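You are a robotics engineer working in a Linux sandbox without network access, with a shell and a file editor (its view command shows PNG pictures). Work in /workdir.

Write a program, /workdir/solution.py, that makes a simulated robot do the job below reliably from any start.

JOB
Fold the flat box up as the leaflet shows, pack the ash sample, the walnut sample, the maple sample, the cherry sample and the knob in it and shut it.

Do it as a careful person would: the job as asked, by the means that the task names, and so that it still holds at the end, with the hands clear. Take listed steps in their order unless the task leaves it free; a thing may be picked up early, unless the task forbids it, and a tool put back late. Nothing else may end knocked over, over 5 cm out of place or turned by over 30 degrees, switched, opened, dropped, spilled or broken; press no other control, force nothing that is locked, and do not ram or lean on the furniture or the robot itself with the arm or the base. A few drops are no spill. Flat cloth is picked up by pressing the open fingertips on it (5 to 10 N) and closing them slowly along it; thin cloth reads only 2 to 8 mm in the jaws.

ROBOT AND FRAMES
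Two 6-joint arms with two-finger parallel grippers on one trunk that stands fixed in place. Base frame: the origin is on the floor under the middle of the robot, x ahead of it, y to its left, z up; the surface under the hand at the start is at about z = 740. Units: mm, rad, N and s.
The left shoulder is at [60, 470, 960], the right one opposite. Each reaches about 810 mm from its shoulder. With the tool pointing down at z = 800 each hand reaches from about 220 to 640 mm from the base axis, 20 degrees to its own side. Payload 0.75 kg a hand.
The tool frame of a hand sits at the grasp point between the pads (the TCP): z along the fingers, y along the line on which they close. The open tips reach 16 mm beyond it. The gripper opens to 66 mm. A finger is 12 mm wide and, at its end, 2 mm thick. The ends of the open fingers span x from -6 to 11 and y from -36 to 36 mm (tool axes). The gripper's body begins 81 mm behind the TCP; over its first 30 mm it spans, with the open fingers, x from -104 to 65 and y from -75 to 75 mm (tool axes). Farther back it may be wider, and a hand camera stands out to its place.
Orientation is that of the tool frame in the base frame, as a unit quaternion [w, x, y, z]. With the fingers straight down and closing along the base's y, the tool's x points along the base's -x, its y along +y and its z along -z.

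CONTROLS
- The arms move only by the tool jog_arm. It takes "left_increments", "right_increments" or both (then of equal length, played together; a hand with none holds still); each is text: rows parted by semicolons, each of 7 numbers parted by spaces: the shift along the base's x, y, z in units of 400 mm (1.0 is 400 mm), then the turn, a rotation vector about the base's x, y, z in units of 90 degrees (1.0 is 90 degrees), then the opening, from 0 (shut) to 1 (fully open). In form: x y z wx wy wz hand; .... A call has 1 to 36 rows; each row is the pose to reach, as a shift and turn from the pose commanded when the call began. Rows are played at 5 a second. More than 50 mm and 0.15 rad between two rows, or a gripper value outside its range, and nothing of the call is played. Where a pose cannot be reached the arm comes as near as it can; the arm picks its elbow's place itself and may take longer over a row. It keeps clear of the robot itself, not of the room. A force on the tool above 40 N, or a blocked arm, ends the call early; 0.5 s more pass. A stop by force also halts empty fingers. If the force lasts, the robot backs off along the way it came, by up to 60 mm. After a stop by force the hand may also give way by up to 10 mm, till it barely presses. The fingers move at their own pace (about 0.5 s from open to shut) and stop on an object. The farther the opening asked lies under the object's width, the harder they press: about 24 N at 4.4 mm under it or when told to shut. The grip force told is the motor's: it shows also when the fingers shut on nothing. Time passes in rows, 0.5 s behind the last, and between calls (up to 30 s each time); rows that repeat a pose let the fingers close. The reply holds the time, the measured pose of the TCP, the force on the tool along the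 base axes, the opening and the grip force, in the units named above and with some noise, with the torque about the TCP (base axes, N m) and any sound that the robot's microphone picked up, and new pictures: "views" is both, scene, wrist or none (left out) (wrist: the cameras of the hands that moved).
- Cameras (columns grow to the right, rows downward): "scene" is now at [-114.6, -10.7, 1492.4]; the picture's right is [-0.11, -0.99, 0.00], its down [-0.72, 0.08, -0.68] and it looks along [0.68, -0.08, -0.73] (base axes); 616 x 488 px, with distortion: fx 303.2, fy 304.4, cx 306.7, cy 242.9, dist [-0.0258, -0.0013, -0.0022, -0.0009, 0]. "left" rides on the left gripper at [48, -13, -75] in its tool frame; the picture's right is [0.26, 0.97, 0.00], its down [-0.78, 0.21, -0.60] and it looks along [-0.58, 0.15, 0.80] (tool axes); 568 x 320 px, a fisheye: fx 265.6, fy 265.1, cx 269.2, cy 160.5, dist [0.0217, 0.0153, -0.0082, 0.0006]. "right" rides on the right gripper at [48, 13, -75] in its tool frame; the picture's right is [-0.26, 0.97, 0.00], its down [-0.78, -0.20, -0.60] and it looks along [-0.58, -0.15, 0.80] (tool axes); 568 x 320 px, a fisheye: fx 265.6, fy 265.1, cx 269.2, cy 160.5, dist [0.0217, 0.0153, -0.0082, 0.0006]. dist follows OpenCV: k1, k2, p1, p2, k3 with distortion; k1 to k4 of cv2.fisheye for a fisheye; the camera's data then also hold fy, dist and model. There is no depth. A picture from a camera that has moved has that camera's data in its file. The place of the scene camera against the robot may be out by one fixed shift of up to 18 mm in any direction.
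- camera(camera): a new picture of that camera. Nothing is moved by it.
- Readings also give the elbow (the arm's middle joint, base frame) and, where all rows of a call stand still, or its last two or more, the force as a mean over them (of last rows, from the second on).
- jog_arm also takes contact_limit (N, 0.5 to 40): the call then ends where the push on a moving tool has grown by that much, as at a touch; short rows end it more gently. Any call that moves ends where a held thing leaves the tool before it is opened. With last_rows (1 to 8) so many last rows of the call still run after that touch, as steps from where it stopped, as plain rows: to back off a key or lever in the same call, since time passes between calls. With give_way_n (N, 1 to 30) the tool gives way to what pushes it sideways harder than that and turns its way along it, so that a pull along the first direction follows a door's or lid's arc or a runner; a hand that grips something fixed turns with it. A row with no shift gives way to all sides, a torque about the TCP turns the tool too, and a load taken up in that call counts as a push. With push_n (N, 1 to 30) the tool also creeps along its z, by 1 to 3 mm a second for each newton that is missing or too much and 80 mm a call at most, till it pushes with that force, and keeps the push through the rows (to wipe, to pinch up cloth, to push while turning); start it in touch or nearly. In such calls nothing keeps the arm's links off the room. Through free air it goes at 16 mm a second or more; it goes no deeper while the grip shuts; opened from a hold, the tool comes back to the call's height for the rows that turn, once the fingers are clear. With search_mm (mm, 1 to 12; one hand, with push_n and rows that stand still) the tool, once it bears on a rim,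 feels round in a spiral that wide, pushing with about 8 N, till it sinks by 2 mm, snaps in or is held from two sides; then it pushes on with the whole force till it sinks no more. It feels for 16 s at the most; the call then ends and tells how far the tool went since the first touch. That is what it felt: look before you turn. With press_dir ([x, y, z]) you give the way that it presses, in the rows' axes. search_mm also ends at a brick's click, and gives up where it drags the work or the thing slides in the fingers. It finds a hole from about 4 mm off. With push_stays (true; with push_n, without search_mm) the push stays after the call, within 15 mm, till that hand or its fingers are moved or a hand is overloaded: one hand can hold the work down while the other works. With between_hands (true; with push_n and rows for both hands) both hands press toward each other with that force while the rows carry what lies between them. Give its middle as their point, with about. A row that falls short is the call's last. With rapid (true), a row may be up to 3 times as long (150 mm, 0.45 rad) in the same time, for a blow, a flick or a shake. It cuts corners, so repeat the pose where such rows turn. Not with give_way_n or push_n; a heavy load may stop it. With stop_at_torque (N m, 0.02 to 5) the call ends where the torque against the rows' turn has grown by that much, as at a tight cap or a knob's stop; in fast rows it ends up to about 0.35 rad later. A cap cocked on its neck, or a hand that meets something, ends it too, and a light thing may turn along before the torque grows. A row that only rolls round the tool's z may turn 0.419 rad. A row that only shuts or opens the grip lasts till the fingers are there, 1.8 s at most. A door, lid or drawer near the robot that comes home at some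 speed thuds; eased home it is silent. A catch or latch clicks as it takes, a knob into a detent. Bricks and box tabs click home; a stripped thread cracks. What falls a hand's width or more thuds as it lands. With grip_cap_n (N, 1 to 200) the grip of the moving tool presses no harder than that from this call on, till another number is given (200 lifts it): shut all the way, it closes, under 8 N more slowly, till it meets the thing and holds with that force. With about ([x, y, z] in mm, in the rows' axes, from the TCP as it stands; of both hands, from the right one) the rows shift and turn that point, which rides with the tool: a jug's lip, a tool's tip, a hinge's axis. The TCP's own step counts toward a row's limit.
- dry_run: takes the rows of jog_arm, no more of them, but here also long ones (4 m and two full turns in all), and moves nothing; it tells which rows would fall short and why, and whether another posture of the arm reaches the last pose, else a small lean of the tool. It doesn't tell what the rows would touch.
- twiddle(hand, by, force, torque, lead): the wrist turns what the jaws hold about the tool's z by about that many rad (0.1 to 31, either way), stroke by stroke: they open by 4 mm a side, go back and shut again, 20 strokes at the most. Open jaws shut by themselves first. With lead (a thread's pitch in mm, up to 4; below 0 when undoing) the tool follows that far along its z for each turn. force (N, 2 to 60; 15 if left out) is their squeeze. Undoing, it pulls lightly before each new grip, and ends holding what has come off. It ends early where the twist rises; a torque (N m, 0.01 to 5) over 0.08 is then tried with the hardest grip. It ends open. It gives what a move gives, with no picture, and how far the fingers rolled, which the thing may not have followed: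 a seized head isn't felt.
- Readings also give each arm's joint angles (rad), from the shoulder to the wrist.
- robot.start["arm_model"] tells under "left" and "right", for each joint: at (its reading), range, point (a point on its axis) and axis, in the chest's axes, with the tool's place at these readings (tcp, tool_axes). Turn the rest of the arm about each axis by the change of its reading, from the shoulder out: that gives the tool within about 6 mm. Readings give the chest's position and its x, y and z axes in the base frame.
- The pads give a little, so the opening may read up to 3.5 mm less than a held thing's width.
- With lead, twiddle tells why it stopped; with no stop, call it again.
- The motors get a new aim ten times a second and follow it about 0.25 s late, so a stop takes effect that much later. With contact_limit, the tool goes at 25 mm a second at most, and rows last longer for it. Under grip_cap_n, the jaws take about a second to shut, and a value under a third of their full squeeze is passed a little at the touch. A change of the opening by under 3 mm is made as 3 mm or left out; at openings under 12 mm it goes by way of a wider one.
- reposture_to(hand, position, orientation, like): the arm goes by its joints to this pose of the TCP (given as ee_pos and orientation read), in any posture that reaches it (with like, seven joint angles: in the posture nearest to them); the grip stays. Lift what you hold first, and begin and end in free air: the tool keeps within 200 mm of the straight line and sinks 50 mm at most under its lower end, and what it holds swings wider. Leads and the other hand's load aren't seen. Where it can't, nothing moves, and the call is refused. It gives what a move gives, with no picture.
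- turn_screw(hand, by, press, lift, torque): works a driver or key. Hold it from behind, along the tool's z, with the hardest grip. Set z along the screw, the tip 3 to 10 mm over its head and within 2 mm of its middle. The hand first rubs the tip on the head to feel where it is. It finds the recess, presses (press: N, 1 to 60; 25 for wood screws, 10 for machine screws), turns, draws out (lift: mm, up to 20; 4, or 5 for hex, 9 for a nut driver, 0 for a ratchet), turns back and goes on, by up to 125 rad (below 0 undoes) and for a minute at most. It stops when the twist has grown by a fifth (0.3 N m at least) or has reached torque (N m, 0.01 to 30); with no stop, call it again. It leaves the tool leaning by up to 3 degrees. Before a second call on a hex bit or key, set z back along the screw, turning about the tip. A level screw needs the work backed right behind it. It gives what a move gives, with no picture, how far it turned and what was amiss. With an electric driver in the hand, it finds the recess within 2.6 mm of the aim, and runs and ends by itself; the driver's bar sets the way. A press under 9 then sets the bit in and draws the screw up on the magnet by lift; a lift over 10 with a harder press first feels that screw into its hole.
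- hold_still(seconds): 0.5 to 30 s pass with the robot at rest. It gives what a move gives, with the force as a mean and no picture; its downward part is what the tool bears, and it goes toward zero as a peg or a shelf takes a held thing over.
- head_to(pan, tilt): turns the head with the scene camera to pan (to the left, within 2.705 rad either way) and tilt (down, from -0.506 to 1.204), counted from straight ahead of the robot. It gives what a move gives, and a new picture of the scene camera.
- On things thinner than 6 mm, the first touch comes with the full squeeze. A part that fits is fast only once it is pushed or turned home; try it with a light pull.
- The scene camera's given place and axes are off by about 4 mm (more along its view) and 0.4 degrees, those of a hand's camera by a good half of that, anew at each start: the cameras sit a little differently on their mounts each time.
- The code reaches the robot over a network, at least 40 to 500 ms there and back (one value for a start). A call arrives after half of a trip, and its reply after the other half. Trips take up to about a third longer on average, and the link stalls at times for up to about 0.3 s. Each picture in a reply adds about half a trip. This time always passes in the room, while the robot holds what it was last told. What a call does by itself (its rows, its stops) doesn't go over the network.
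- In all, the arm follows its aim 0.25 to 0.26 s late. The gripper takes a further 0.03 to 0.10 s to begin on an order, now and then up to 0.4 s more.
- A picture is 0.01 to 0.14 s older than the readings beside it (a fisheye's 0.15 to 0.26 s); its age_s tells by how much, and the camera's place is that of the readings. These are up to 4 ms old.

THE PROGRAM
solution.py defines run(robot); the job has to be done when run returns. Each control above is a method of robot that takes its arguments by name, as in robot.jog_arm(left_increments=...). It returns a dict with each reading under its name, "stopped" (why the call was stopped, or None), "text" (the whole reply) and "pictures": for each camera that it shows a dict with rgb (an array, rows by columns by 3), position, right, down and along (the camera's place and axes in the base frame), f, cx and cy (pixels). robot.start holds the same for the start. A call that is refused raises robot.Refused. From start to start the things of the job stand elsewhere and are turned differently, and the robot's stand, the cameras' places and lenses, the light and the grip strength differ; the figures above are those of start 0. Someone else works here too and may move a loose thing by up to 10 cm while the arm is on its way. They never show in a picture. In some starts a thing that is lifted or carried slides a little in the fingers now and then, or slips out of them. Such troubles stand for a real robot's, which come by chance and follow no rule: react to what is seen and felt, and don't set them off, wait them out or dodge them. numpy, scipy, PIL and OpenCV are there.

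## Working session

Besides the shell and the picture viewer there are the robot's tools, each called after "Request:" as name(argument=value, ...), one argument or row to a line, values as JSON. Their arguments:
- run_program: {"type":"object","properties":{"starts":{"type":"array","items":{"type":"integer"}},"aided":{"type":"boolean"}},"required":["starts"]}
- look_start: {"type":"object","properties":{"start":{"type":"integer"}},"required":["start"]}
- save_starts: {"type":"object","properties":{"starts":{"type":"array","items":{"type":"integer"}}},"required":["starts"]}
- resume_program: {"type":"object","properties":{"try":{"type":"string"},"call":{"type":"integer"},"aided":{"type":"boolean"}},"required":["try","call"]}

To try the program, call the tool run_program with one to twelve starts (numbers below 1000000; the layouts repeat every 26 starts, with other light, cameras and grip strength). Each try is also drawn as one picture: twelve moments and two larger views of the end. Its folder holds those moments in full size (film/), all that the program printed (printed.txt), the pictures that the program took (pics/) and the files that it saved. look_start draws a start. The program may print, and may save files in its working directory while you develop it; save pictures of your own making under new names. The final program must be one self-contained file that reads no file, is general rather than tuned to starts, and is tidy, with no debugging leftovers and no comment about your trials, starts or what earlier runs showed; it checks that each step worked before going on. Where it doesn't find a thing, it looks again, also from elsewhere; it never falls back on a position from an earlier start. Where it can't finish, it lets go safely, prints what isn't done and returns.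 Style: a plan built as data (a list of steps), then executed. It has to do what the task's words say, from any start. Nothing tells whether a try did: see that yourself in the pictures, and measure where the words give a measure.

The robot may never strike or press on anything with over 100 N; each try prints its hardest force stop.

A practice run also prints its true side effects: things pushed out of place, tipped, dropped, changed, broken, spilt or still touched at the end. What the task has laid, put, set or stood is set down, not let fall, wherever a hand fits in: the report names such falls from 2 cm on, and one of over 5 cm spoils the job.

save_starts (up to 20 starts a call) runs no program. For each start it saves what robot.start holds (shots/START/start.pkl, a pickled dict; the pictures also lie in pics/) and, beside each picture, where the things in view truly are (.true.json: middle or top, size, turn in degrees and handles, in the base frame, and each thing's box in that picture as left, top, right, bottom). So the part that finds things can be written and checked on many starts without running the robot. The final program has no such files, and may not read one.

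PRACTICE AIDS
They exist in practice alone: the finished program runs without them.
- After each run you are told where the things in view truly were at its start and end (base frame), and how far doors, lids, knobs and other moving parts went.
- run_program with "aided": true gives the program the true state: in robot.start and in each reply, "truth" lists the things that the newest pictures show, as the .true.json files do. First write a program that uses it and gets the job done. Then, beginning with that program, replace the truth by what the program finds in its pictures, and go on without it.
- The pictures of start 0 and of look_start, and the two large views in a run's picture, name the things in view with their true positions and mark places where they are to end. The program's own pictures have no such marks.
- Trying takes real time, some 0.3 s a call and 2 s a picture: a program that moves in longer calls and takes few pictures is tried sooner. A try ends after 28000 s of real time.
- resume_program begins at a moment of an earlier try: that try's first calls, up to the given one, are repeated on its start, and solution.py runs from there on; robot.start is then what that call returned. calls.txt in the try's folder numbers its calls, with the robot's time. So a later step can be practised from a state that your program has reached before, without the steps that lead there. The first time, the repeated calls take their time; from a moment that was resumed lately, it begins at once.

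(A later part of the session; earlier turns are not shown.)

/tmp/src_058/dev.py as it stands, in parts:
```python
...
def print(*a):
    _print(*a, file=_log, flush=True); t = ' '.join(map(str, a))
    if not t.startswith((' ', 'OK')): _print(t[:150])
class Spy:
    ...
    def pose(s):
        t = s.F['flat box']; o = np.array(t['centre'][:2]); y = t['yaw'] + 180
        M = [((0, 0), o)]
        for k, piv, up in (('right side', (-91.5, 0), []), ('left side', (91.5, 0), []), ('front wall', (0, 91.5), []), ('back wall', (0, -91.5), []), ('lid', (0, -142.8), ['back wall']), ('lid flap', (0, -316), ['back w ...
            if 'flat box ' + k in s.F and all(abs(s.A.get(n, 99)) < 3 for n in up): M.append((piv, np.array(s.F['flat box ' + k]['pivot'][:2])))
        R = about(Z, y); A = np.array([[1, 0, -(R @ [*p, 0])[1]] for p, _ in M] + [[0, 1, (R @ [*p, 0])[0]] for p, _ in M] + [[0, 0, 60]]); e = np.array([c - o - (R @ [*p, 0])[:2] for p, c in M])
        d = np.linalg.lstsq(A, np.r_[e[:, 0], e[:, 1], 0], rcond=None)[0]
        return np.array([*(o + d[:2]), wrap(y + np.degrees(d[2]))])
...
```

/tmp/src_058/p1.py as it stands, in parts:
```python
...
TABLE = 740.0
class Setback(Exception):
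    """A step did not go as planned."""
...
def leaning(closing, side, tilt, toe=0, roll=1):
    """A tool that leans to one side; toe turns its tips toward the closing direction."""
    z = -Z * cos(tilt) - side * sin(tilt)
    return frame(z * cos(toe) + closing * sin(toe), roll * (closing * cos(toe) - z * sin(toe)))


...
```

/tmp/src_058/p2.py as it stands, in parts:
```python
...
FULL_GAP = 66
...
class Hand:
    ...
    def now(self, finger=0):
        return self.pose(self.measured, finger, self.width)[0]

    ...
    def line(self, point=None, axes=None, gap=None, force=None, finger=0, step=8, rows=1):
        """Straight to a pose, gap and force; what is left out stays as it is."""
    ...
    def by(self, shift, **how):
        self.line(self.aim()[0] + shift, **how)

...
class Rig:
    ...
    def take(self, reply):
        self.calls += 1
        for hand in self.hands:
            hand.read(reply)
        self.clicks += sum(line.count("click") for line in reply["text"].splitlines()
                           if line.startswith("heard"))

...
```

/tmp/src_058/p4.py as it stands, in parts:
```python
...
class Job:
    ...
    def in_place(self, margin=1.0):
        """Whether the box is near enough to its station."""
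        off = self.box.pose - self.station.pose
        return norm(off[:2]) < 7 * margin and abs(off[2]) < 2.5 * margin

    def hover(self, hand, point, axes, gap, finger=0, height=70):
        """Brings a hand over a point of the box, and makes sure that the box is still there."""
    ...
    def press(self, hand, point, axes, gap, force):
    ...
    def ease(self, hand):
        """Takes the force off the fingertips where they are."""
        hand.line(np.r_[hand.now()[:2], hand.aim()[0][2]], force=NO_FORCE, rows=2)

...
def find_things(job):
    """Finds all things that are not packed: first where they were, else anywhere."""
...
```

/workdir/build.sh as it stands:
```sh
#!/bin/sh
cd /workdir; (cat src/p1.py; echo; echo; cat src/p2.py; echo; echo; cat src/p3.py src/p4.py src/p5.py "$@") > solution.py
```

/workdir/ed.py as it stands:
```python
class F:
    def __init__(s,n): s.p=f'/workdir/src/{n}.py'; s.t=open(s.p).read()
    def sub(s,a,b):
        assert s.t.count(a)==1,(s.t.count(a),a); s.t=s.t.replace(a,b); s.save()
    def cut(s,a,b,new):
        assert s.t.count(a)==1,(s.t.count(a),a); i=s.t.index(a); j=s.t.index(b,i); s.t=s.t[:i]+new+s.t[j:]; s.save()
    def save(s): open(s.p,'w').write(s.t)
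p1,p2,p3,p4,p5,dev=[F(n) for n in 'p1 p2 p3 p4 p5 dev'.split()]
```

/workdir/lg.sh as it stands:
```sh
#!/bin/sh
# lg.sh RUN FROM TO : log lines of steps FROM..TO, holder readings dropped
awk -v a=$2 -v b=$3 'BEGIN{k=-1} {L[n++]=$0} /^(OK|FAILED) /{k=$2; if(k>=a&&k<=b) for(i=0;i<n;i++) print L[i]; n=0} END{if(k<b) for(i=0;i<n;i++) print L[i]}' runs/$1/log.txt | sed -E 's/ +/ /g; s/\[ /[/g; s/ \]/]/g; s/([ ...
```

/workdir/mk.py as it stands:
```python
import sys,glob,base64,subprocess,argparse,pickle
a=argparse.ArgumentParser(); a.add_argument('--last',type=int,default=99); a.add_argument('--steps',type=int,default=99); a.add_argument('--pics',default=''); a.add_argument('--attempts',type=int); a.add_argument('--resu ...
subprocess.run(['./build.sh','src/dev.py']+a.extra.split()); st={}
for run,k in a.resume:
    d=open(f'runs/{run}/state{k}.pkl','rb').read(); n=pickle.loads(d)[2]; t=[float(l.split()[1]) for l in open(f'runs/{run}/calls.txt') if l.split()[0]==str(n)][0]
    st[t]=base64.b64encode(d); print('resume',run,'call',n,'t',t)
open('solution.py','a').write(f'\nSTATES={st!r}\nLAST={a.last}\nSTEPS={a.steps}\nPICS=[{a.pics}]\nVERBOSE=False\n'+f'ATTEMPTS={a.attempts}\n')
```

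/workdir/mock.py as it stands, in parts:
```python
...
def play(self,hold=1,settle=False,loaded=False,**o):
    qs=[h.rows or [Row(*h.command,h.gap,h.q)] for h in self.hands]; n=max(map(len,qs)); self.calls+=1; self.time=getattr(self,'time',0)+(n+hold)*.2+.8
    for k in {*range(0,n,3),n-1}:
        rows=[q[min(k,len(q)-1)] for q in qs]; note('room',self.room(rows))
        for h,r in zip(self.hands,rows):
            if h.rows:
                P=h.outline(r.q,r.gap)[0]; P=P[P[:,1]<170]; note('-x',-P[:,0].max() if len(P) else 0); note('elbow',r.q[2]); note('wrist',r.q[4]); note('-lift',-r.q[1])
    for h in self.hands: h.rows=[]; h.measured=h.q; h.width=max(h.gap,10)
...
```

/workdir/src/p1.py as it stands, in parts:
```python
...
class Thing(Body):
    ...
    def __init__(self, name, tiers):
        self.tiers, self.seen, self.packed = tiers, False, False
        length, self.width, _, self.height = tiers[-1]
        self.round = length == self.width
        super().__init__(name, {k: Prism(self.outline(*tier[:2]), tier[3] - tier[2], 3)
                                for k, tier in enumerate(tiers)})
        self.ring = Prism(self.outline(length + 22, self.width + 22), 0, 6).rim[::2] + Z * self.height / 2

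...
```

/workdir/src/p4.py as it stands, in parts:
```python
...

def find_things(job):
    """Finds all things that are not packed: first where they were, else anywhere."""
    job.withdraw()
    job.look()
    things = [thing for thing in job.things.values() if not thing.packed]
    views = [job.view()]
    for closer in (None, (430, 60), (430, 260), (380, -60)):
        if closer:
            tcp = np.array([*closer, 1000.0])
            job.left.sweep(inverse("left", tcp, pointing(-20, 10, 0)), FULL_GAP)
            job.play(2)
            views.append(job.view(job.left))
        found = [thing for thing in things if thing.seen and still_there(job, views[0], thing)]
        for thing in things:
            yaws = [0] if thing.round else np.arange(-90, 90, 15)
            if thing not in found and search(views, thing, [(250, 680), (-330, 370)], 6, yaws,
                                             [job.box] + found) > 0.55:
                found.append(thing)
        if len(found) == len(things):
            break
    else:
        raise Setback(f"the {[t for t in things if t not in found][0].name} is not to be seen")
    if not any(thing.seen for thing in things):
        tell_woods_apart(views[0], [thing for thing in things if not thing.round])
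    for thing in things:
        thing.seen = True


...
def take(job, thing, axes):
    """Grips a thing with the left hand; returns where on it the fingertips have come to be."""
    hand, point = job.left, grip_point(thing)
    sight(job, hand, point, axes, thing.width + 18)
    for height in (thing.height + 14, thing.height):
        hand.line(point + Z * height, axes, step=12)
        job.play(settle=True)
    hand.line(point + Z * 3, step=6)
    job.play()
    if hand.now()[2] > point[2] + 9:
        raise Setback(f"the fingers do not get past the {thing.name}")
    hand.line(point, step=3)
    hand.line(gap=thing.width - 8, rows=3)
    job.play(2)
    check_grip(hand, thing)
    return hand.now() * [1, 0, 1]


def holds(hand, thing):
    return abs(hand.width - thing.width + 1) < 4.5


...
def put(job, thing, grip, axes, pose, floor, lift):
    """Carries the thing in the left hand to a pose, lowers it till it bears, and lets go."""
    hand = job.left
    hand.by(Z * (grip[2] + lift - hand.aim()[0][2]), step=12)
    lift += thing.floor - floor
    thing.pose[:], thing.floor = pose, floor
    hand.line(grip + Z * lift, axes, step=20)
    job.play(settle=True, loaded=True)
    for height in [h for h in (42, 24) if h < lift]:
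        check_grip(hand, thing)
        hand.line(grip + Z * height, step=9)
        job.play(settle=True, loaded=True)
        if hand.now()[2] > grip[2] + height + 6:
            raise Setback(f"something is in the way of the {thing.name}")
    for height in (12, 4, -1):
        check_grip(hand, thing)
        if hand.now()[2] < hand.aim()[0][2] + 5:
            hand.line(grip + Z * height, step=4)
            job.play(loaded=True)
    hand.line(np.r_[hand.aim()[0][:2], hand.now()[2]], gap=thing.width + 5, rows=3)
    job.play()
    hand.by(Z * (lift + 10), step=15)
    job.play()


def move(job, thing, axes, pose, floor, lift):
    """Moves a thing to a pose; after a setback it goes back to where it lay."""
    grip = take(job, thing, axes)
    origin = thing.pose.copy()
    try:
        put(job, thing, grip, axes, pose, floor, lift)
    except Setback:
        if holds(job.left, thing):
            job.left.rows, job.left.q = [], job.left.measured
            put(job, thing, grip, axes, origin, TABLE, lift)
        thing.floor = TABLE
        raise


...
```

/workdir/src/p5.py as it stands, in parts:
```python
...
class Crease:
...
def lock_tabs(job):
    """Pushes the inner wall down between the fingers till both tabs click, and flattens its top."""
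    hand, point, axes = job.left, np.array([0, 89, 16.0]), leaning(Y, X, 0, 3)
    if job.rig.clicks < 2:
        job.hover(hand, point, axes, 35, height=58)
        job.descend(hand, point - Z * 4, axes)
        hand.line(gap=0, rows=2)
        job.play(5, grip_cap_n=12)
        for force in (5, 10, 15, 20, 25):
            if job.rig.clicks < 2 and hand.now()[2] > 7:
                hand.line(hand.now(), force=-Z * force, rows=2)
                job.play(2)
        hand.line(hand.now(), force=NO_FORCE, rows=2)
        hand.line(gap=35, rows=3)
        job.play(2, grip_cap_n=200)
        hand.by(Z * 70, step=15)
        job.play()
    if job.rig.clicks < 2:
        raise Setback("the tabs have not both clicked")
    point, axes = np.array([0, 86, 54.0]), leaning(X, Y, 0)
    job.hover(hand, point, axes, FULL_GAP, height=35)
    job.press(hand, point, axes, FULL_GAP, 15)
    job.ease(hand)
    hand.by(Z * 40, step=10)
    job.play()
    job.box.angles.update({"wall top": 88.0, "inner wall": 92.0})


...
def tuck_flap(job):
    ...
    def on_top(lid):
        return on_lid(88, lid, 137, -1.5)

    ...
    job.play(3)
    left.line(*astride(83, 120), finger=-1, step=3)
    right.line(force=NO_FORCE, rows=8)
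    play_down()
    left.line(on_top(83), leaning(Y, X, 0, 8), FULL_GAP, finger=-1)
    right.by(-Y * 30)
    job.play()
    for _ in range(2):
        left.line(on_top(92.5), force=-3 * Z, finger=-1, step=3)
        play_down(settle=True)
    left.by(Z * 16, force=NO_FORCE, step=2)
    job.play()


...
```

```bash
cd /workdir && for s in 6 2 4 1; do echo == $s; W=150 ./lg.sh 058_start$s 11 11 | cut -c1-110 | grep -B2 -A12 click | grep -E "click|wt=|g66|look" | tail -9; done;  W=150 ./lg.sh 058_start12 9 9 | cut -c1-120 | tail -5
```

```text
== 6
 >> 388 heard: click, click
 388 l[-2.5 88.5 11.8] d[0.2 -0.2 -1.7] g9 iw=101 wt=80 
 391 l[-1.9 88.3 83.9] d[-1.9 2.3 -5.1] g66 
 look393 l [411.9 36.2 -1] err[-0.9 -0.1 -0] fit[200 92]/[1 4] wt 72/79 iw 108/100 nfe 95/90
 394 l[2.1 86.2 71.1] d[2.1 0.2 5.1] g66 
 395 l[-0.2 86.3 57.5] d[-0.2 0.3 -0.5] g66 
 396 l[0.1 84.8 54.8] d[0.1 -1.2 0.8] g65 iw=97 wt=82 
 397 l[-0.4 81.7 92.8] d[-0.5 -3.1 -1.2] g66 
OK 11 lock the tabs call 397 t 733.8 cpu 1 iw=97 wt=82
== 2
 >> 395 heard: click, click
 395 l[-0.4 88.8 13.7] d[-0 0 -0.3] g9 fw=90 wt=80 iw=101 
 398 l[0.4 87.1 85] d[0.4 1.1 -4] g66 
 look400 l [410 39.6 0.7] err[-0.7 0 -0] fit[199 97]/[1 0] wt 72/80 iw 108/100 nfe 95/90
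 401 l[-0.5 87.7 68.2] d[-0.5 1.7 2.2] g66 
 402 l[0.8 86.7 59.1] d[0.8 0.7 1.1] g66 
 403 l[-0.7 85.8 53.3] d[-0.7 -0.2 -0.7] g66 wt=84 iw=95 
 404 l[-2.3 86.2 90.5] d[-1.6 0.4 -3.5] g66 
OK 11 lock the tabs call 404 t 812.8 cpu 1 wt=85 iw=95
== 4
 386 l[-1.5 90 11.2] d[0.1 0.1 -0.8] g9 wt=79 iw=101 
 >> 387 heard: click, click
 389 l[2.4 88.2 86.7] d[2.4 2.2 -2.3] g66 
 look391 l [414.1 34.9 -0.1] err[1.5 -0.4 -0.1] fit[199 86]/[0 5] wt 72/80 iw 108/100 nfe 95/90
 392 l[3 88.1 68.7] d[3 2.1 2.7] g66 
 393 l[0.3 88.1 57.9] d[0.3 2.1 -0.1] g66 
 394 l[0.2 87.3 54.6] d[0.2 1.3 0.6] g66 wt=88 iw=91 
 395 l[0.2 86.1 92.3] d[0 -1.2 -1.7] g66 
OK 11 lock the tabs call 395 t 839.6 cpu 1 wt=89 iw=91
== 1
 >> 387 heard: click, click
 387 l[-2.9 89.3 12.3] d[-0.1 -0.1 -0.8] g9 wt=80 iw=100 
 390 l[1.9 83.7 87.8] d[1.9 -2.3 -1.2] g66 
 look392 l [412.7 41.8 0.7] err[-0.1 0.2 -0.1] fit[200 93]/[1 3] wt 72/80 iw 108/99 nfe 95/90
 393 l[1.1 85.2 68.3] d[1.1 -0.8 2.3] g66 
 394 l[-1.1 88.8 55.2] d[-1.1 2.8 -2.8] g66 
 395 l[-0.3 86.9 53.7] d[-0.3 0.9 -0.3] g65 wt=88 iw=91 
 396 l[2.1 82.8 93.4] d[2.5 -4.1 -0.6] g66 
OK 11 lock the tabs call 396 t 892.8 cpu 1 wt=88 iw=91
 392 l[-1.2 105.9 59.2] d[-1.2 -1.8 0.4] g64 
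 393 l[-1.5 41.3 67.8] d[-1.5 -4.3 3.9] g64 r[1.8 -34.9 7.5] d[1.3 -1 0.3] g0 fw=90 wt=48 iw=22 
 394 l[-3.8 48.8 40.8] d[-3.8 -1.2 -7.5] g50 r[1.9 -35 7.4] d[1.4 -1 0.2] g0 fw=88 wt=81 iw=68 ffe=90 
 395 l[2.3 119.8 121.6] d[2.3 3.7 -0.4] g50 r[1.9 -35 7.5] d[1.4 -1 0.3] g0 fw=47 wt=43 iw=33 
OK 9 crease the top of the front wall call 395 t 772.1 cpu 5 fw=47 wt=43 iw=33 ffe=90
```

```bash
cd /workdir && python3 - <<'EOF'
from ed import *
p5.sub("for force in (5, 10, 15, 20, 25):","for force in (8, 14, 20, 25, 30):")
p5.sub("""    if job.rig.clicks < 2:
        raise Setback("the tabs have not both clicked")
    point, axes = np.array([0, 86, 54.0]), leaning(X, Y, 0)
    job.hover(hand, point, axes, FULL_GAP, height=35)
    job.press(hand, point, axes, FULL_GAP, 15)
    job.ease(hand)
    hand.by(Z * 40, step=10)
    job.play()
""","""    point, axes = np.array([0, 85, 54.0]), leaning(X, Y, 0)
    job.hover(hand, point, axes, FULL_GAP, height=35)
    job.press(hand, point, axes, FULL_GAP, 23)
    job.ease(hand)
    hand.by(Z * 40, step=10)
    job.play()
    if job.rig.clicks < 2:
        raise Setback("the tabs have not both clicked")
""")
p5.sub("left.line(on_top(92.5), force=-3 * Z","left.line(on_top(91.3), force=-3 * Z")
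p1.sub("self.tiers, self.seen, self.packed = tiers, False, False","self.tiers = tiers\n        self.seen = self.sent = self.packed = False     # sent: it has been carried toward the box")
p4.sub("""    else:
        raise Setback(f"the {[t for t in things if t not in found][0].name} is not to be seen")
    if not any""","""    for thing in set(things) - set(found):
        if not thing.sent:
            raise Setback(f"the {thing.name} is not to be seen")
        print(f"The {thing.name} is nowhere on the table, so it has slipped into the box.")
        thing.packed = True
    if not any""")
p4.sub("""    hand.line(gap=thing.width - 8, rows=3)
    job.play(2)""","""    hand.line(gap=thing.width - 8, rows=3)
    hand.line(gap=12)
    job.play(2)""")
p4.sub("return abs(hand.width - thing.width + 1) < 4.5","return 14.5 < hand.width < thing.width + 4")
p4.sub("hand.now()[2]], gap=thing.width + 5, rows=3)","hand.now()[2]], gap=hand.width - 6)\n    hand.line(gap=hand.width + 6, rows=3)")
p4.sub("""    grip = take(job, thing, axes)
    origin = thing.pose.copy()
""","""    grip = take(job, thing, axes)
    origin, thing.sent = thing.pose.copy(), floor > TABLE
""")
p4.sub("""    find_things(job)
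    if not job.in_place(2):""","""    find_things(job)
    if thing.packed:
        return
    if not job.in_place(2):""")
p4.sub("""    for thing in things:
        thing.seen = True
""","""    for thing in found:
        thing.seen, thing.sent = True, False
""")
EOF
grep -h " put" runs/058_start*/log.txt | head -5; grep -h "l\[.*g4[0-9] \|l\[.*g3[0-4] " runs/058_start1/log.txt | sed -E 's/.* g([0-9]+).*/\1/' | sort | uniq -c; ./build.sh && python3 mock.py fold 0 0 0 | grep -c SETBACK; python3 mk.py; rm -rf runs/05[2-7]*/pics
```

```text
   put140 maple sample w47.0 err[ 5.  -1.7  0.   0.   0. ]
   put574 ash sample w47.0 err[ 4.4 -1.2 -0.4  0.   0. ]
   put608 maple sample w47.0 err[ 6.8 -0.9 -1.4  0.   0. ]
   put625 cherry sample w47.0 err[ 4.4 -1.3 -0.6  0.   0. ]
   put653 ash sample w46.8 err[ 3.8  1.3 -0.6  0.   0. ]
      3 0
     14 30
     10 31
     16 32
      3 33
      1 39
     16 40
     52 47
      1 50
      1 61
      2 63
     24 66
0
```

Request:
run_program(
  starts=[33,35,36,37,39,41,42,43,46,47,48,49],
  aided=true,
)

```text
start 33: the program ran to its end; ended at 560 s after 233 calls; force stops 9, the hardest at 56 N; side effects: none; picture: runs/060_start33/film.png
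truly, at the start (base frame, mm): flat box middle [393.0, -172.0, 741.0], turned -159.0 degrees; ash sample middle [307.0, 120.0, 749.0], turned -89.0 degrees; flat box inside top [393.0, -173.0, 743.0], turned -159.0 degrees; walnut sample middle [440.0, 120.0, 749.0], turned -90.0 degrees; maple sample middle [543.0, 63.0, 749.0], turned -109.0 degrees; cherry sample middle [380.0, 211.0, 749.0], turned -80.0 degrees; knob middle [553.0, 140.0, 754.0], turned -112.0 degrees; flat box right front ear middle [241.0, -104.0, 741.0], turned to -0.0 degrees (shut 90.0, open 0.0); flat box wall top middle [340.0, -35.0, 741.0], turned to -0.0 degrees (shut 90.0, open 0.0); flat box front wall middle [351.0, -62.0, 741.0], turned to -0.0 degrees (shut 90.0, open 0.0); flat box inner wall middle [330.0, -9.0, 741.0], turned to -0.0 degrees (shut 90.0, open 0.0); flat box right side middle [283.0, -214.0, 741.0], turned to 0.0 degrees (shut 90.0, open 0.0); flat box left front ear middle [460.0, -20.0, 741.0], turned to -0.0 degrees (shut 90.0, open 0.0); flat box left side middle [502.0, -130.0, 741.0], turned to 0.0 degrees (shut 90.0, open 0.0); flat box right back ear middle [326.0, -323.0, 741.0], turned to 0.0 degrees (shut 90.0, open 0.0); flat box back wall middle [435.0, -281.0, 741.0], turned to -0.0 degrees (shut 90.0, open 0.0)
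truly, at the end (base frame, mm): flat box middle [393.0, -172.0, 741.0], turned -159.0 degrees; ash sample middle [393.0, 307.0, 749.0], turned 180.0 degrees; flat box inside top [393.0, -173.0, 743.0], turned -159.0 degrees; walnut sample middle [440.0, 120.0, 749.0], turned -90.0 degrees; maple sample middle [536.0, 305.0, 749.0], turned 179.0 degrees; cherry sample middle [321.0, 306.0, 749.0], turned 180.0 degrees; knob middle [466.0, 305.0, 754.0], turned -169.0 degrees; flat box right back ear middle [326.0, -323.0, 741.0], turned to 0.0 degrees (shut 90.0, open 0.0); flat box right lid wing middle [376.0, -427.0, 741.0], turned to 0.0 degrees (shut 90.0, open 0.0); flat box back wall middle [435.0, -281.0, 741.0], turned to -0.0 degrees (shut 90.0, open 0.0); flat box right side middle [283.0, -214.0, 741.0], turned to 0.0 degrees (shut 90.0, open 0.0); flat box lid middle [475.0, -386.0, 741.0], turned to 0.0 degrees (shut 90.0, open 0.0); flat box left back ear middle [544.0, -239.0, 741.0], turned to 0.0 degrees (shut 90.0, open 0.0); flat box right front ear middle [241.0, -104.0, 741.0], turned to -0.0 degrees (shut 90.0, open 0.0); flat box lid flap middle [514.0, -486.0, 741.0], turned to 0.0 degrees (shut 90.0, open 0.0); flat box left lid wing middle [576.0, -350.0, 741.0], turned to 0.0 degrees (shut 90.0, open 0.0)
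truly, parts that move: flat box right front ear turns from 90 (shut) to 0 (open) degrees: -0 at the start, -0 to -0 on the way, -0 at the end; flat box wall top turns from 90 (shut) to 0 (open) degrees: -0 at the start, -0 to -0 on the way, -0 at the end; flat box front wall turns from 90 (shut) to 0 (open) degrees: -0 at the start, -0 to -0 on the way, -0 at the end; flat box inner wall turns from 90 (shut) to 0 (open) degrees: -0 at the start, -0 to -0 on the way, -0 at the end; flat box right side turns from 90 (shut) to 0 (open) degrees: 0 at the start, 0 to 0 on the way, 0 at the end; flat box left front ear turns from 90 (shut) to 0 (open) degrees: -0 at the start, -0 to -0 on the way, -0 at the end; flat box left side turns from 90 (shut) to 0 (open) degrees: 0 at the start, 0 to 0 on the way, 0 at the end; flat box right back ear turns from 90 (shut) to 0 (open) degrees: 0 at the start, 0 to 0 on the way, 0 at the end
clear a place to fold: the right hand does not bear on the walnut sample
clear a place to fold: stopped in row 6 (right hand): the force on the tool passed its limit at 47 N (the readings are from after the stop); the comma
clear a place to fold: stopped in row 5 (right hand): the force on the tool passed its limit at 51 N (the readings are from after the stop); the comma
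clear a place to fold: stopped in row 4 (right hand): the force on the tool passed its limit at 48 N (the readings are from after the stop); the comma
clear a place to fold: stopped in row 3 (right hand): the force on the tool passed its limit at 56 N (the readings are from after the stop); the comma
clear a place to fold: stopped in row 3 (right hand): the force on the tool passed its limit at 48 N (the readings are from after the stop); the comma
clear a place to fold: stopped in row 15 (right hand): the force on the tool passed its limit at 53 N (the readings are from after the stop); the comm
clear a place to fold: stopped in row 15 (right hand): the force on the tool passed its limit at 50 N (the readings are from after the stop); the comm
clear a place to fold: stopped in row 15 (right hand): the force on the tool passed its limit at 40 N (the readings are from after the stop); the comm
clear a place to fold: stopped in row 15 (right hand): the force on the tool passed its limit at 40 N (the readings are from after the stop); the comm
FAILED 1 clear a place to fold call 233 t 559.4 cpu 27

start 35: the program ran to its end; ended at 1212 s after 661 calls; force stops 0; side effects: none; picture: runs/060_start35/film.png
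truly, at the start (base frame, mm): flat box middle [494.0, -245.0, 741.0], turned -180.0 degrees; ash sample middle [323.0, -44.0, 749.0], turned -89.0 degrees; flat box inside top [494.0, -247.0, 743.0], turned -180.0 degrees; walnut sample middle [398.0, 72.0, 749.0], turned -98.0 degrees; maple sample middle [594.0, 54.0, 749.0], turned -108.0 degrees; cherry sample middle [496.0, 56.0, 749.0], turned -106.0 degrees; knob middle [545.0, 160.0, 754.0], turned -99.0 degrees; flat box right side middle [377.0, -246.0, 741.0], turned to 0.0 degrees (shut 90.0, open 0.0); flat box right front ear middle [376.0, -128.0, 741.0], turned to -0.0 degrees (shut 90.0, open 0.0); flat box front wall middle [493.0, -128.0, 741.0], turned to -0.0 degrees (shut 90.0, open 0.0); flat box right back ear middle [378.0, -363.0, 741.0], turned to 0.0 degrees (shut 90.0, open 0.0); flat box wall top middle [493.0, -99.0, 741.0], turned to -0.0 degrees (shut 90.0, open 0.0); flat box inner wall middle [493.0, -70.0, 741.0], turned to -0.0 degrees (shut 90.0, open 0.0); flat box back wall middle [495.0, -362.0, 741.0], turned to -0.0 degrees (shut 90.0, open 0.0); flat box left side middle [612.0, -244.0, 741.0], turned to 0.0 degrees (shut 90.0, open 0.0); flat box left front ear middle [610.0, -126.0, 741.0], turned to -0.0 degrees (shut 90.0, open 0.0)
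truly, at the end (base frame, mm): flat box middle [421.0, 132.0, 741.0], turned -178.0 degrees; flat box wall top middle [418.0, 221.0, 793.0], turned to 89.3 degrees (shut 90.0, open 0.0); flat box inner wall middle [418.0, 217.0, 767.0], turned to 89.9 degrees (shut 90.0, open 0.0); flat box lid flap middle [418.0, 213.0, 769.0], turned to 87.4 degrees (shut 90.0, open 0.0); flat box right side middle [330.0, 129.0, 767.0], turned to 90.3 degrees (shut 90.0, open 0.0); flat box right lid wing middle [334.0, 126.0, 771.0], turned to 88.0 degrees (shut 90.0, open 0.0); flat box lid middle [421.0, 126.0, 791.0], turned to 92.5 degrees (shut 90.0, open 0.0); flat box left side middle [513.0, 136.0, 767.0], turned to 89.4 degrees (shut 90.0, open 0.0); flat box back wall middle [425.0, 40.0, 767.0], turned to 88.3 degrees (shut 90.0, open 0.0); leaflet middle [776.0, -291.0, 873.0], turned -89.0 degrees
truly, parts that move: flat box right side turns from 90 (shut) to 0 (open) degrees: 0 at the start, 0 to 158.3 on the way, 90.3 at the end; flat box right front ear turns from 90 (shut) to 0 (open) degrees: -0 at the start, -69 to 172 on the way, 89.6 at the end; flat box front wall turns from 90 (shut) to 0 (open) degrees: -0 at the start, -0 to 90.6 on the way, 89.5 at the end; flat box right back ear turns from 90 (shut) to 0 (open) degrees: 0 at the start, -69 to 171.1 on the way, 90.3 at the end; flat box wall top turns from 90 (shut) to 0 (open) degrees: -0 at the start, -0 to 98.4 on the way, 89.3 at the end; flat box inner wall turns from 90 (shut) to 0 (open) degrees: -0 at the start, -0.8 to 109.4 on the way, 89.9 at the end; flat box back wall turns from 90 (shut) to 0 (open) degrees: -0 at the start, -0.4 to 90.5 on the way, 88.3 at the end; flat box left side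 turns from 90 (shut) to 0 (open) degrees: 0 at the start, 0 to 160.2 on the way, 89.4 at the end

start 36: the program ran to its end; ended at 1307 s after 671 calls; force stops 0; side effects: none; picture: runs/060_start36/film.png
truly, at the start (base frame, mm): flat box middle [457.0, -195.0, 741.0], turned -171.0 degrees; ash sample middle [361.0, 59.0, 749.0], turned -106.0 degrees; flat box inside top [457.0, -197.0, 743.0], turned -171.0 degrees; walnut sample middle [455.0, 60.0, 749.0], turned -94.0 degrees; maple sample middle [547.0, 55.0, 749.0], turned -88.0 degrees; cherry sample middle [338.0, 142.0, 749.0], turned -86.0 degrees; knob middle [513.0, 137.0, 754.0], turned -116.0 degrees; flat box inner wall middle [431.0, -22.0, 741.0], turned to -0.0 degrees (shut 90.0, open 0.0); flat box wall top middle [435.0, -51.0, 741.0], turned to -0.0 degrees (shut 90.0, open 0.0); flat box right side middle [341.0, -213.0, 741.0], turned to 0.0 degrees (shut 90.0, open 0.0); flat box right front ear middle [324.0, -97.0, 741.0], turned to -0.0 degrees (shut 90.0, open 0.0); flat box front wall middle [439.0, -79.0, 741.0], turned to -0.0 degrees (shut 90.0, open 0.0); flat box right back ear middle [359.0, -328.0, 741.0], turned to 0.0 degrees (shut 90.0, open 0.0); flat box left front ear middle [555.0, -61.0, 741.0], turned to -0.0 degrees (shut 90.0, open 0.0); flat box back wall middle [475.0, -311.0, 741.0], turned to -0.0 degrees (shut 90.0, open 0.0); flat box left side middle [573.0, -177.0, 741.0], turned to 0.0 degrees (shut 90.0, open 0.0)
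truly, at the end (base frame, mm): flat box middle [413.0, 135.0, 741.0], turned -180.0 degrees; flat box wall top middle [413.0, 223.0, 793.0], turned to 87.6 degrees (shut 90.0, open 0.0); flat box front wall middle [413.0, 227.0, 767.0], turned to 89.4 degrees (shut 90.0, open 0.0); flat box inner wall middle [413.0, 219.0, 768.0], turned to 91.6 degrees (shut 90.0, open 0.0); flat box lid flap middle [413.0, 215.0, 766.0], turned to 85.5 degrees (shut 90.0, open 0.0); flat box right side middle [322.0, 135.0, 767.0], turned to 89.6 degrees (shut 90.0, open 0.0); flat box right lid wing middle [326.0, 130.0, 770.0], turned to 88.0 degrees (shut 90.0, open 0.0); flat box lid middle [413.0, 128.0, 790.0], turned to 94.3 degrees (shut 90.0, open 0.0); flat box left side middle [505.0, 135.0, 767.0], turned to 89.9 degrees (shut 90.0, open 0.0); flat box right back ear middle [350.0, 46.0, 767.0], turned to 89.6 degrees (shut 90.0, open 0.0); flat box back wall middle [413.0, 42.0, 767.0], turned to 87.7 degrees (shut 90.0, open 0.0)
truly, parts that move: flat box inner wall turns from 90 (shut) to 0 (open) degrees: -0 at the start, -0 to 109.5 on the way, 91.6 at the end; flat box wall top turns from 90 (shut) to 0 (open) degrees: -0 at the start, -0 to 96.4 on the way, 87.6 at the end; flat box right side turns from 90 (shut) to 0 (open) degrees: 0 at the start, 0 to 157.8 on the way, 89.6 at the end; flat box right front ear turns from 90 (shut) to 0 (open) degrees: -0 at the start, -67 to 172 on the way, 89.6 at the end; flat box front wall turns from 90 (shut) to 0 (open) degrees: -0 at the start, -0 to 91.3 on the way, 89.4 at the end; flat box right back ear turns from 90 (shut) to 0 (open) degrees: 0 at the start, -66.9 to 171.3 on the way, 89.6 at the end; flat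 box left front ear turns from 90 (shut) to 0 (open) degrees: -0 at the start, -76.2 to 172 on the way, 89.6 at the end; flat box back wall turns from 90 (shut) to 0 (open) degrees: -0 at the start, -0 to 90.6 on the way, 87.7 at the end

start 37: the program ran to its end; ended at 1478 s after 759 calls; force stops 0; side effects: none; picture: runs/060_start37/film.png
truly, at the start (base frame, mm): flat box middle [399.0, -221.0, 741.0], turned -165.0 degrees; ash sample middle [344.0, 25.0, 749.0], turned -72.0 degrees; flat box inside top [400.0, -223.0, 743.0], turned -165.0 degrees; walnut sample middle [473.0, 40.0, 749.0], turned -68.0 degrees; maple sample middle [582.0, 18.0, 749.0], turned -113.0 degrees; cherry sample middle [357.0, 140.0, 749.0], turned -109.0 degrees; knob middle [569.0, 122.0, 754.0], turned -53.0 degrees; flat box inner wall middle [355.0, -52.0, 741.0], turned to -0.0 degrees (shut 90.0, open 0.0); flat box front wall middle [370.0, -108.0, 741.0], turned to -0.0 degrees (shut 90.0, open 0.0); flat box right side middle [286.0, -251.0, 741.0], turned to 0.0 degrees (shut 90.0, open 0.0); flat box wall top middle [363.0, -80.0, 741.0], turned to -0.0 degrees (shut 90.0, open 0.0); flat box right front ear middle [257.0, -137.0, 741.0], turned to -0.0 degrees (shut 90.0, open 0.0); flat box left side middle [513.0, -192.0, 741.0], turned to 0.0 degrees (shut 90.0, open 0.0); flat box back wall middle [429.0, -335.0, 741.0], turned to -0.0 degrees (shut 90.0, open 0.0); flat box left front ear middle [483.0, -78.0, 741.0], turned to -0.0 degrees (shut 90.0, open 0.0); flat box right back ear middle [316.0, -364.0, 741.0], turned to 0.0 degrees (shut 90.0, open 0.0)
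truly, at the end (base frame, mm): flat box middle [412.0, 127.0, 741.0], turned -180.0 degrees; flat box wall top middle [411.0, 215.0, 793.0], turned to 87.4 degrees (shut 90.0, open 0.0); flat box front wall middle [411.0, 219.0, 767.0], turned to 89.4 degrees (shut 90.0, open 0.0); flat box inner wall middle [411.0, 212.0, 768.0], turned to 91.8 degrees (shut 90.0, open 0.0); flat box lid flap middle [411.0, 207.0, 771.0], turned to 87.0 degrees (shut 90.0, open 0.0); flat box right lid wing middle [324.0, 123.0, 772.0], turned to 89.0 degrees (shut 90.0, open 0.0); flat box right side middle [320.0, 126.0, 767.0], turned to 89.3 degrees (shut 90.0, open 0.0); flat box lid middle [412.0, 120.0, 792.0], turned to 92.7 degrees (shut 90.0, open 0.0); flat box left side middle [503.0, 127.0, 767.0], turned to 91.0 degrees (shut 90.0, open 0.0); flat box right back ear middle [349.0, 38.0, 767.0], turned to 89.5 degrees (shut 90.0, open 0.0); flat box back wall middle [412.0, 34.0, 767.0], turned to 87.5 degrees (shut 90.0, open 0.0); leaflet middle [747.0, -317.0, 873.0], turned -92.0 degrees
truly, parts that move: flat box inner wall turns from 90 (shut) to 0 (open) degrees: -0 at the start, -1.3 to 109.5 on the way, 91.8 at the end; flat box front wall turns from 90 (shut) to 0 (open) degrees: -0 at the start, -0 to 90.6 on the way, 89.4 at the end; flat box right side turns from 90 (shut) to 0 (open) degrees: 0 at the start, 0 to 158.3 on the way, 89.3 at the end; flat box wall top turns from 90 (shut) to 0 (open) degrees: -0 at the start, -0 to 99.1 on the way, 87.4 at the end; flat box right front ear turns from 90 (shut) to 0 (open) degrees: -0 at the start, -69.1 to 172 on the way, 89.6 at the end; flat box left side turns from 90 (shut) to 0 (open) degrees: 0 at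 the start, 0 to 160.3 on the way, 91 at the end; flat box back wall turns from 90 (shut) to 0 (open) degrees: -0 at the start, -0.1 to 90.5 on the way, 87.5 at the end; flat box left front ear turns from 90 (shut) to 0 (open) degrees: -0 at the start, -75.7 to 172 on the way, 89.6 at the end
fold the far side: the right hand did not get where it was sent
fold the far wing: the right hand did not get where it was sent

start 39: the program ran to its end; ended at 976 s after 494 calls; force stops 5, the hardest at 59 N; side effects: none; picture: runs/060_start39/film.png
truly, at the start (base frame, mm): flat box middle [464.0, -244.0, 741.0], turned 147.0 degrees; ash sample middle [346.0, -19.0, 749.0], turned -108.0 degrees; flat box inside top [463.0, -246.0, 743.0], turned 147.0 degrees; walnut sample middle [407.0, 69.0, 749.0], turned -97.0 degrees; maple sample middle [581.0, 42.0, 749.0], turned -53.0 degrees; cherry sample middle [389.0, 181.0, 749.0], turned -66.0 degrees; knob middle [485.0, 59.0, 754.0], turned -72.0 degrees; flat box back wall middle [401.0, -343.0, 741.0], turned to -0.0 degrees (shut 90.0, open 0.0); flat box left back ear middle [500.0, -406.0, 741.0], turned to 0.0 degrees (shut 90.0, open 0.0); flat box left side middle [563.0, -307.0, 741.0], turned to 0.0 degrees (shut 90.0, open 0.0); flat box lid middle [341.0, -438.0, 741.0], turned to 0.0 degrees (shut 90.0, open 0.0); flat box right back ear middle [303.0, -280.0, 741.0], turned to 0.0 degrees (shut 90.0, open 0.0); flat box left lid wing middle [429.0, -498.0, 741.0], turned to 0.0 degrees (shut 90.0, open 0.0); flat box right side middle [365.0, -181.0, 741.0], turned to 0.0 degrees (shut 90.0, open 0.0); flat box front wall middle [527.0, -145.0, 741.0], turned to -0.0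 degrees (shut 90.0, open 0.0); flat box left front ear middle [626.0, -208.0, 741.0], turned to -0.0 degrees (shut 90.0, open 0.0)
truly, at the end (base frame, mm): flat box middle [412.0, 37.0, 742.0], turned -180.0 degrees; ash sample middle [460.0, 303.0, 749.0], turned 180.0 degrees; flat box inside top [412.0, 35.0, 743.0], turned -180.0 degrees; walnut sample middle [387.0, 303.0, 749.0], turned 180.0 degrees; maple sample middle [603.0, 303.0, 749.0], turned 180.0 degrees; cherry sample middle [315.0, 304.0, 749.0], turned 180.0 degrees; knob middle [531.0, 302.0, 754.0], turned -117.0 degrees; flat box lid flap middle [414.0, -300.0, 742.0], turned to 0.0 degrees (shut 90.0, open 0.0); flat box right lid wing middle [306.0, -196.0, 742.0], turned to 0.1 degrees (shut 90.0, open 0.0); flat box inner wall middle [411.0, 147.0, 808.0], turned to 11.0 degrees (shut 90.0, open 0.0); flat box wall top middle [411.0, 161.0, 783.0], turned to 61.7 degrees (shut 90.0, open 0.0); flat box lid middle [413.0, -192.0, 741.0], turned to 0.0 degrees (shut 90.0, open 0.0); flat box front wall middle [411.0, 146.0, 761.0], turned to 48.4 degrees (shut 90.0, open 0.0); flat box right front ear middle [348.0, 123.0, 768.0], turned to 92.8 degrees (shut 90.0, open 0.0); flat box left front ear middle [475.0, 125.0, 769.0], turned to 90.1 degrees (shut 90.0, open 0.0); flat box left lid wing middle [520.0, -195.0, 742.0], turned to 0.1 degrees (shut 90.0, open 0.0)
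truly, parts that move: flat box back wall turns from 90 (shut) to 0 (open) degrees: -0 at the start, -0.5 to 0.1 on the way, -0 at the end; flat box left back ear turns from 90 (shut) to 0 (open) degrees: 0 at the start, -70.5 to 172 on the way, 89.8 at the end; flat box left side turns from 90 (shut) to 0 (open) degrees: 0 at the start, 0 to 159.1 on the way, 87 at the end; flat box lid turns from 90 (shut) to 0 (open) degrees: 0 at the start, -0.1 to 0.2 on the way, 0 at the end; flat box right back ear turns from 90 (shut) to 0 (open) degrees: 0 at the start, -66.5 to 170 on the way, 89.8 at the end; flat box left lid wing turns from 90 (shut) to 0 (open) degrees: 0 at the start, 0 to 0.1 on the way, 0.1 at the end; flat box right side turns from 90 (shut) to 0 (open) degrees: 0 at the start, 0 to 157.7 on the way, 87.6 at the end; flat box front wall turns from 90 (shut) to 0 (open) degrees: -0 at the start, -0 to 90.6 on the way, 48.4 at the end
roll the inner wall over the ears: stopped in row 11 (left hand): the force on the tool passed its limit at 40 N (the readings are from after the stop
lock the tabs: stopped in row 3 (left hand): the force on the tool passed its limit at 49 N (the readings are from after the stop); the commanded pose
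lock the tabs: stopped in row 2 (left hand): the force on the tool passed its limit at 59 N (the readings are from after the stop); the commanded pose
lock the tabs: stopped in row 2 (left hand): the force on the tool passed its limit at 52 N (the readings are from after the stop); the commanded pose
lock the tabs: stopped in row 2 (left hand): the force on the tool passed its limit at 58 N (the readings are from after the stop); the commanded pose
FAILED 11 lock the tabs call 494 t 976.1 cpu 4 fs=87 fw=48 wt=62 iw=11 nfe=93

start 41: the program ran to its end; ended at 1345 s after 682 calls; force stops 0; side effects: none; picture: runs/060_start41/film.png
truly, at the start (base frame, mm): flat box middle [449.0, -235.0, 741.0], turned -162.0 degrees; ash sample middle [305.0, 69.0, 749.0], turned -88.0 degrees; flat box inside top [450.0, -237.0, 743.0], turned -162.0 degrees; walnut sample middle [470.0, 56.0, 749.0], turned -101.0 degrees; maple sample middle [572.0, -7.0, 749.0], turned -88.0 degrees; cherry sample middle [440.0, 164.0, 749.0], turned -62.0 degrees; knob middle [541.0, 160.0, 754.0], turned -76.0 degrees; flat box right side middle [337.0, -270.0, 741.0], turned to 0.0 degrees (shut 90.0, open 0.0); flat box inner wall middle [397.0, -69.0, 741.0], turned to -0.0 degrees (shut 90.0, open 0.0); flat box right front ear middle [302.0, -158.0, 741.0], turned to -0.0 degrees (shut 90.0, open 0.0); flat box wall top middle [405.0, -96.0, 741.0], turned to -0.0 degrees (shut 90.0, open 0.0); flat box front wall middle [414.0, -123.0, 741.0], turned to -0.0 degrees (shut 90.0, open 0.0); flat box right back ear middle [373.0, -382.0, 741.0], turned to 0.0 degrees (shut 90.0, open 0.0); flat box back wall middle [484.0, -347.0, 741.0], turned to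 -0.0 degrees (shut 90.0, open 0.0); flat box left front ear middle [525.0, -88.0, 741.0], turned to -0.0 degrees (shut 90.0, open 0.0); flat box left side middle [561.0, -200.0, 741.0], turned to 0.0 degrees (shut 90.0, open 0.0)
truly, at the end (base frame, mm): flat box middle [422.0, 123.0, 741.0], turned 180.0 degrees; flat box wall top middle [423.0, 211.0, 793.0], turned to 88.7 degrees (shut 90.0, open 0.0); flat box front wall middle [423.0, 214.0, 767.0], turned to 89.4 degrees (shut 90.0, open 0.0); flat box inner wall middle [423.0, 207.0, 768.0], turned to 90.5 degrees (shut 90.0, open 0.0); flat box lid flap middle [423.0, 203.0, 768.0], turned to 86.5 degrees (shut 90.0, open 0.0); flat box right side middle [331.0, 123.0, 767.0], turned to 89.4 degrees (shut 90.0, open 0.0); flat box right lid wing middle [335.0, 119.0, 771.0], turned to 89.0 degrees (shut 90.0, open 0.0); flat box lid middle [422.0, 116.0, 791.0], turned to 93.3 degrees (shut 90.0, open 0.0); flat box left side middle [514.0, 122.0, 767.0], turned to 89.4 degrees (shut 90.0, open 0.0); flat box right back ear middle [359.0, 34.0, 767.0], turned to 90.0 degrees (shut 90.0, open 0.0); flat box back wall middle [422.0, 30.0, 767.0], turned to 87.9 degrees (shut 90.0, open 0.0)
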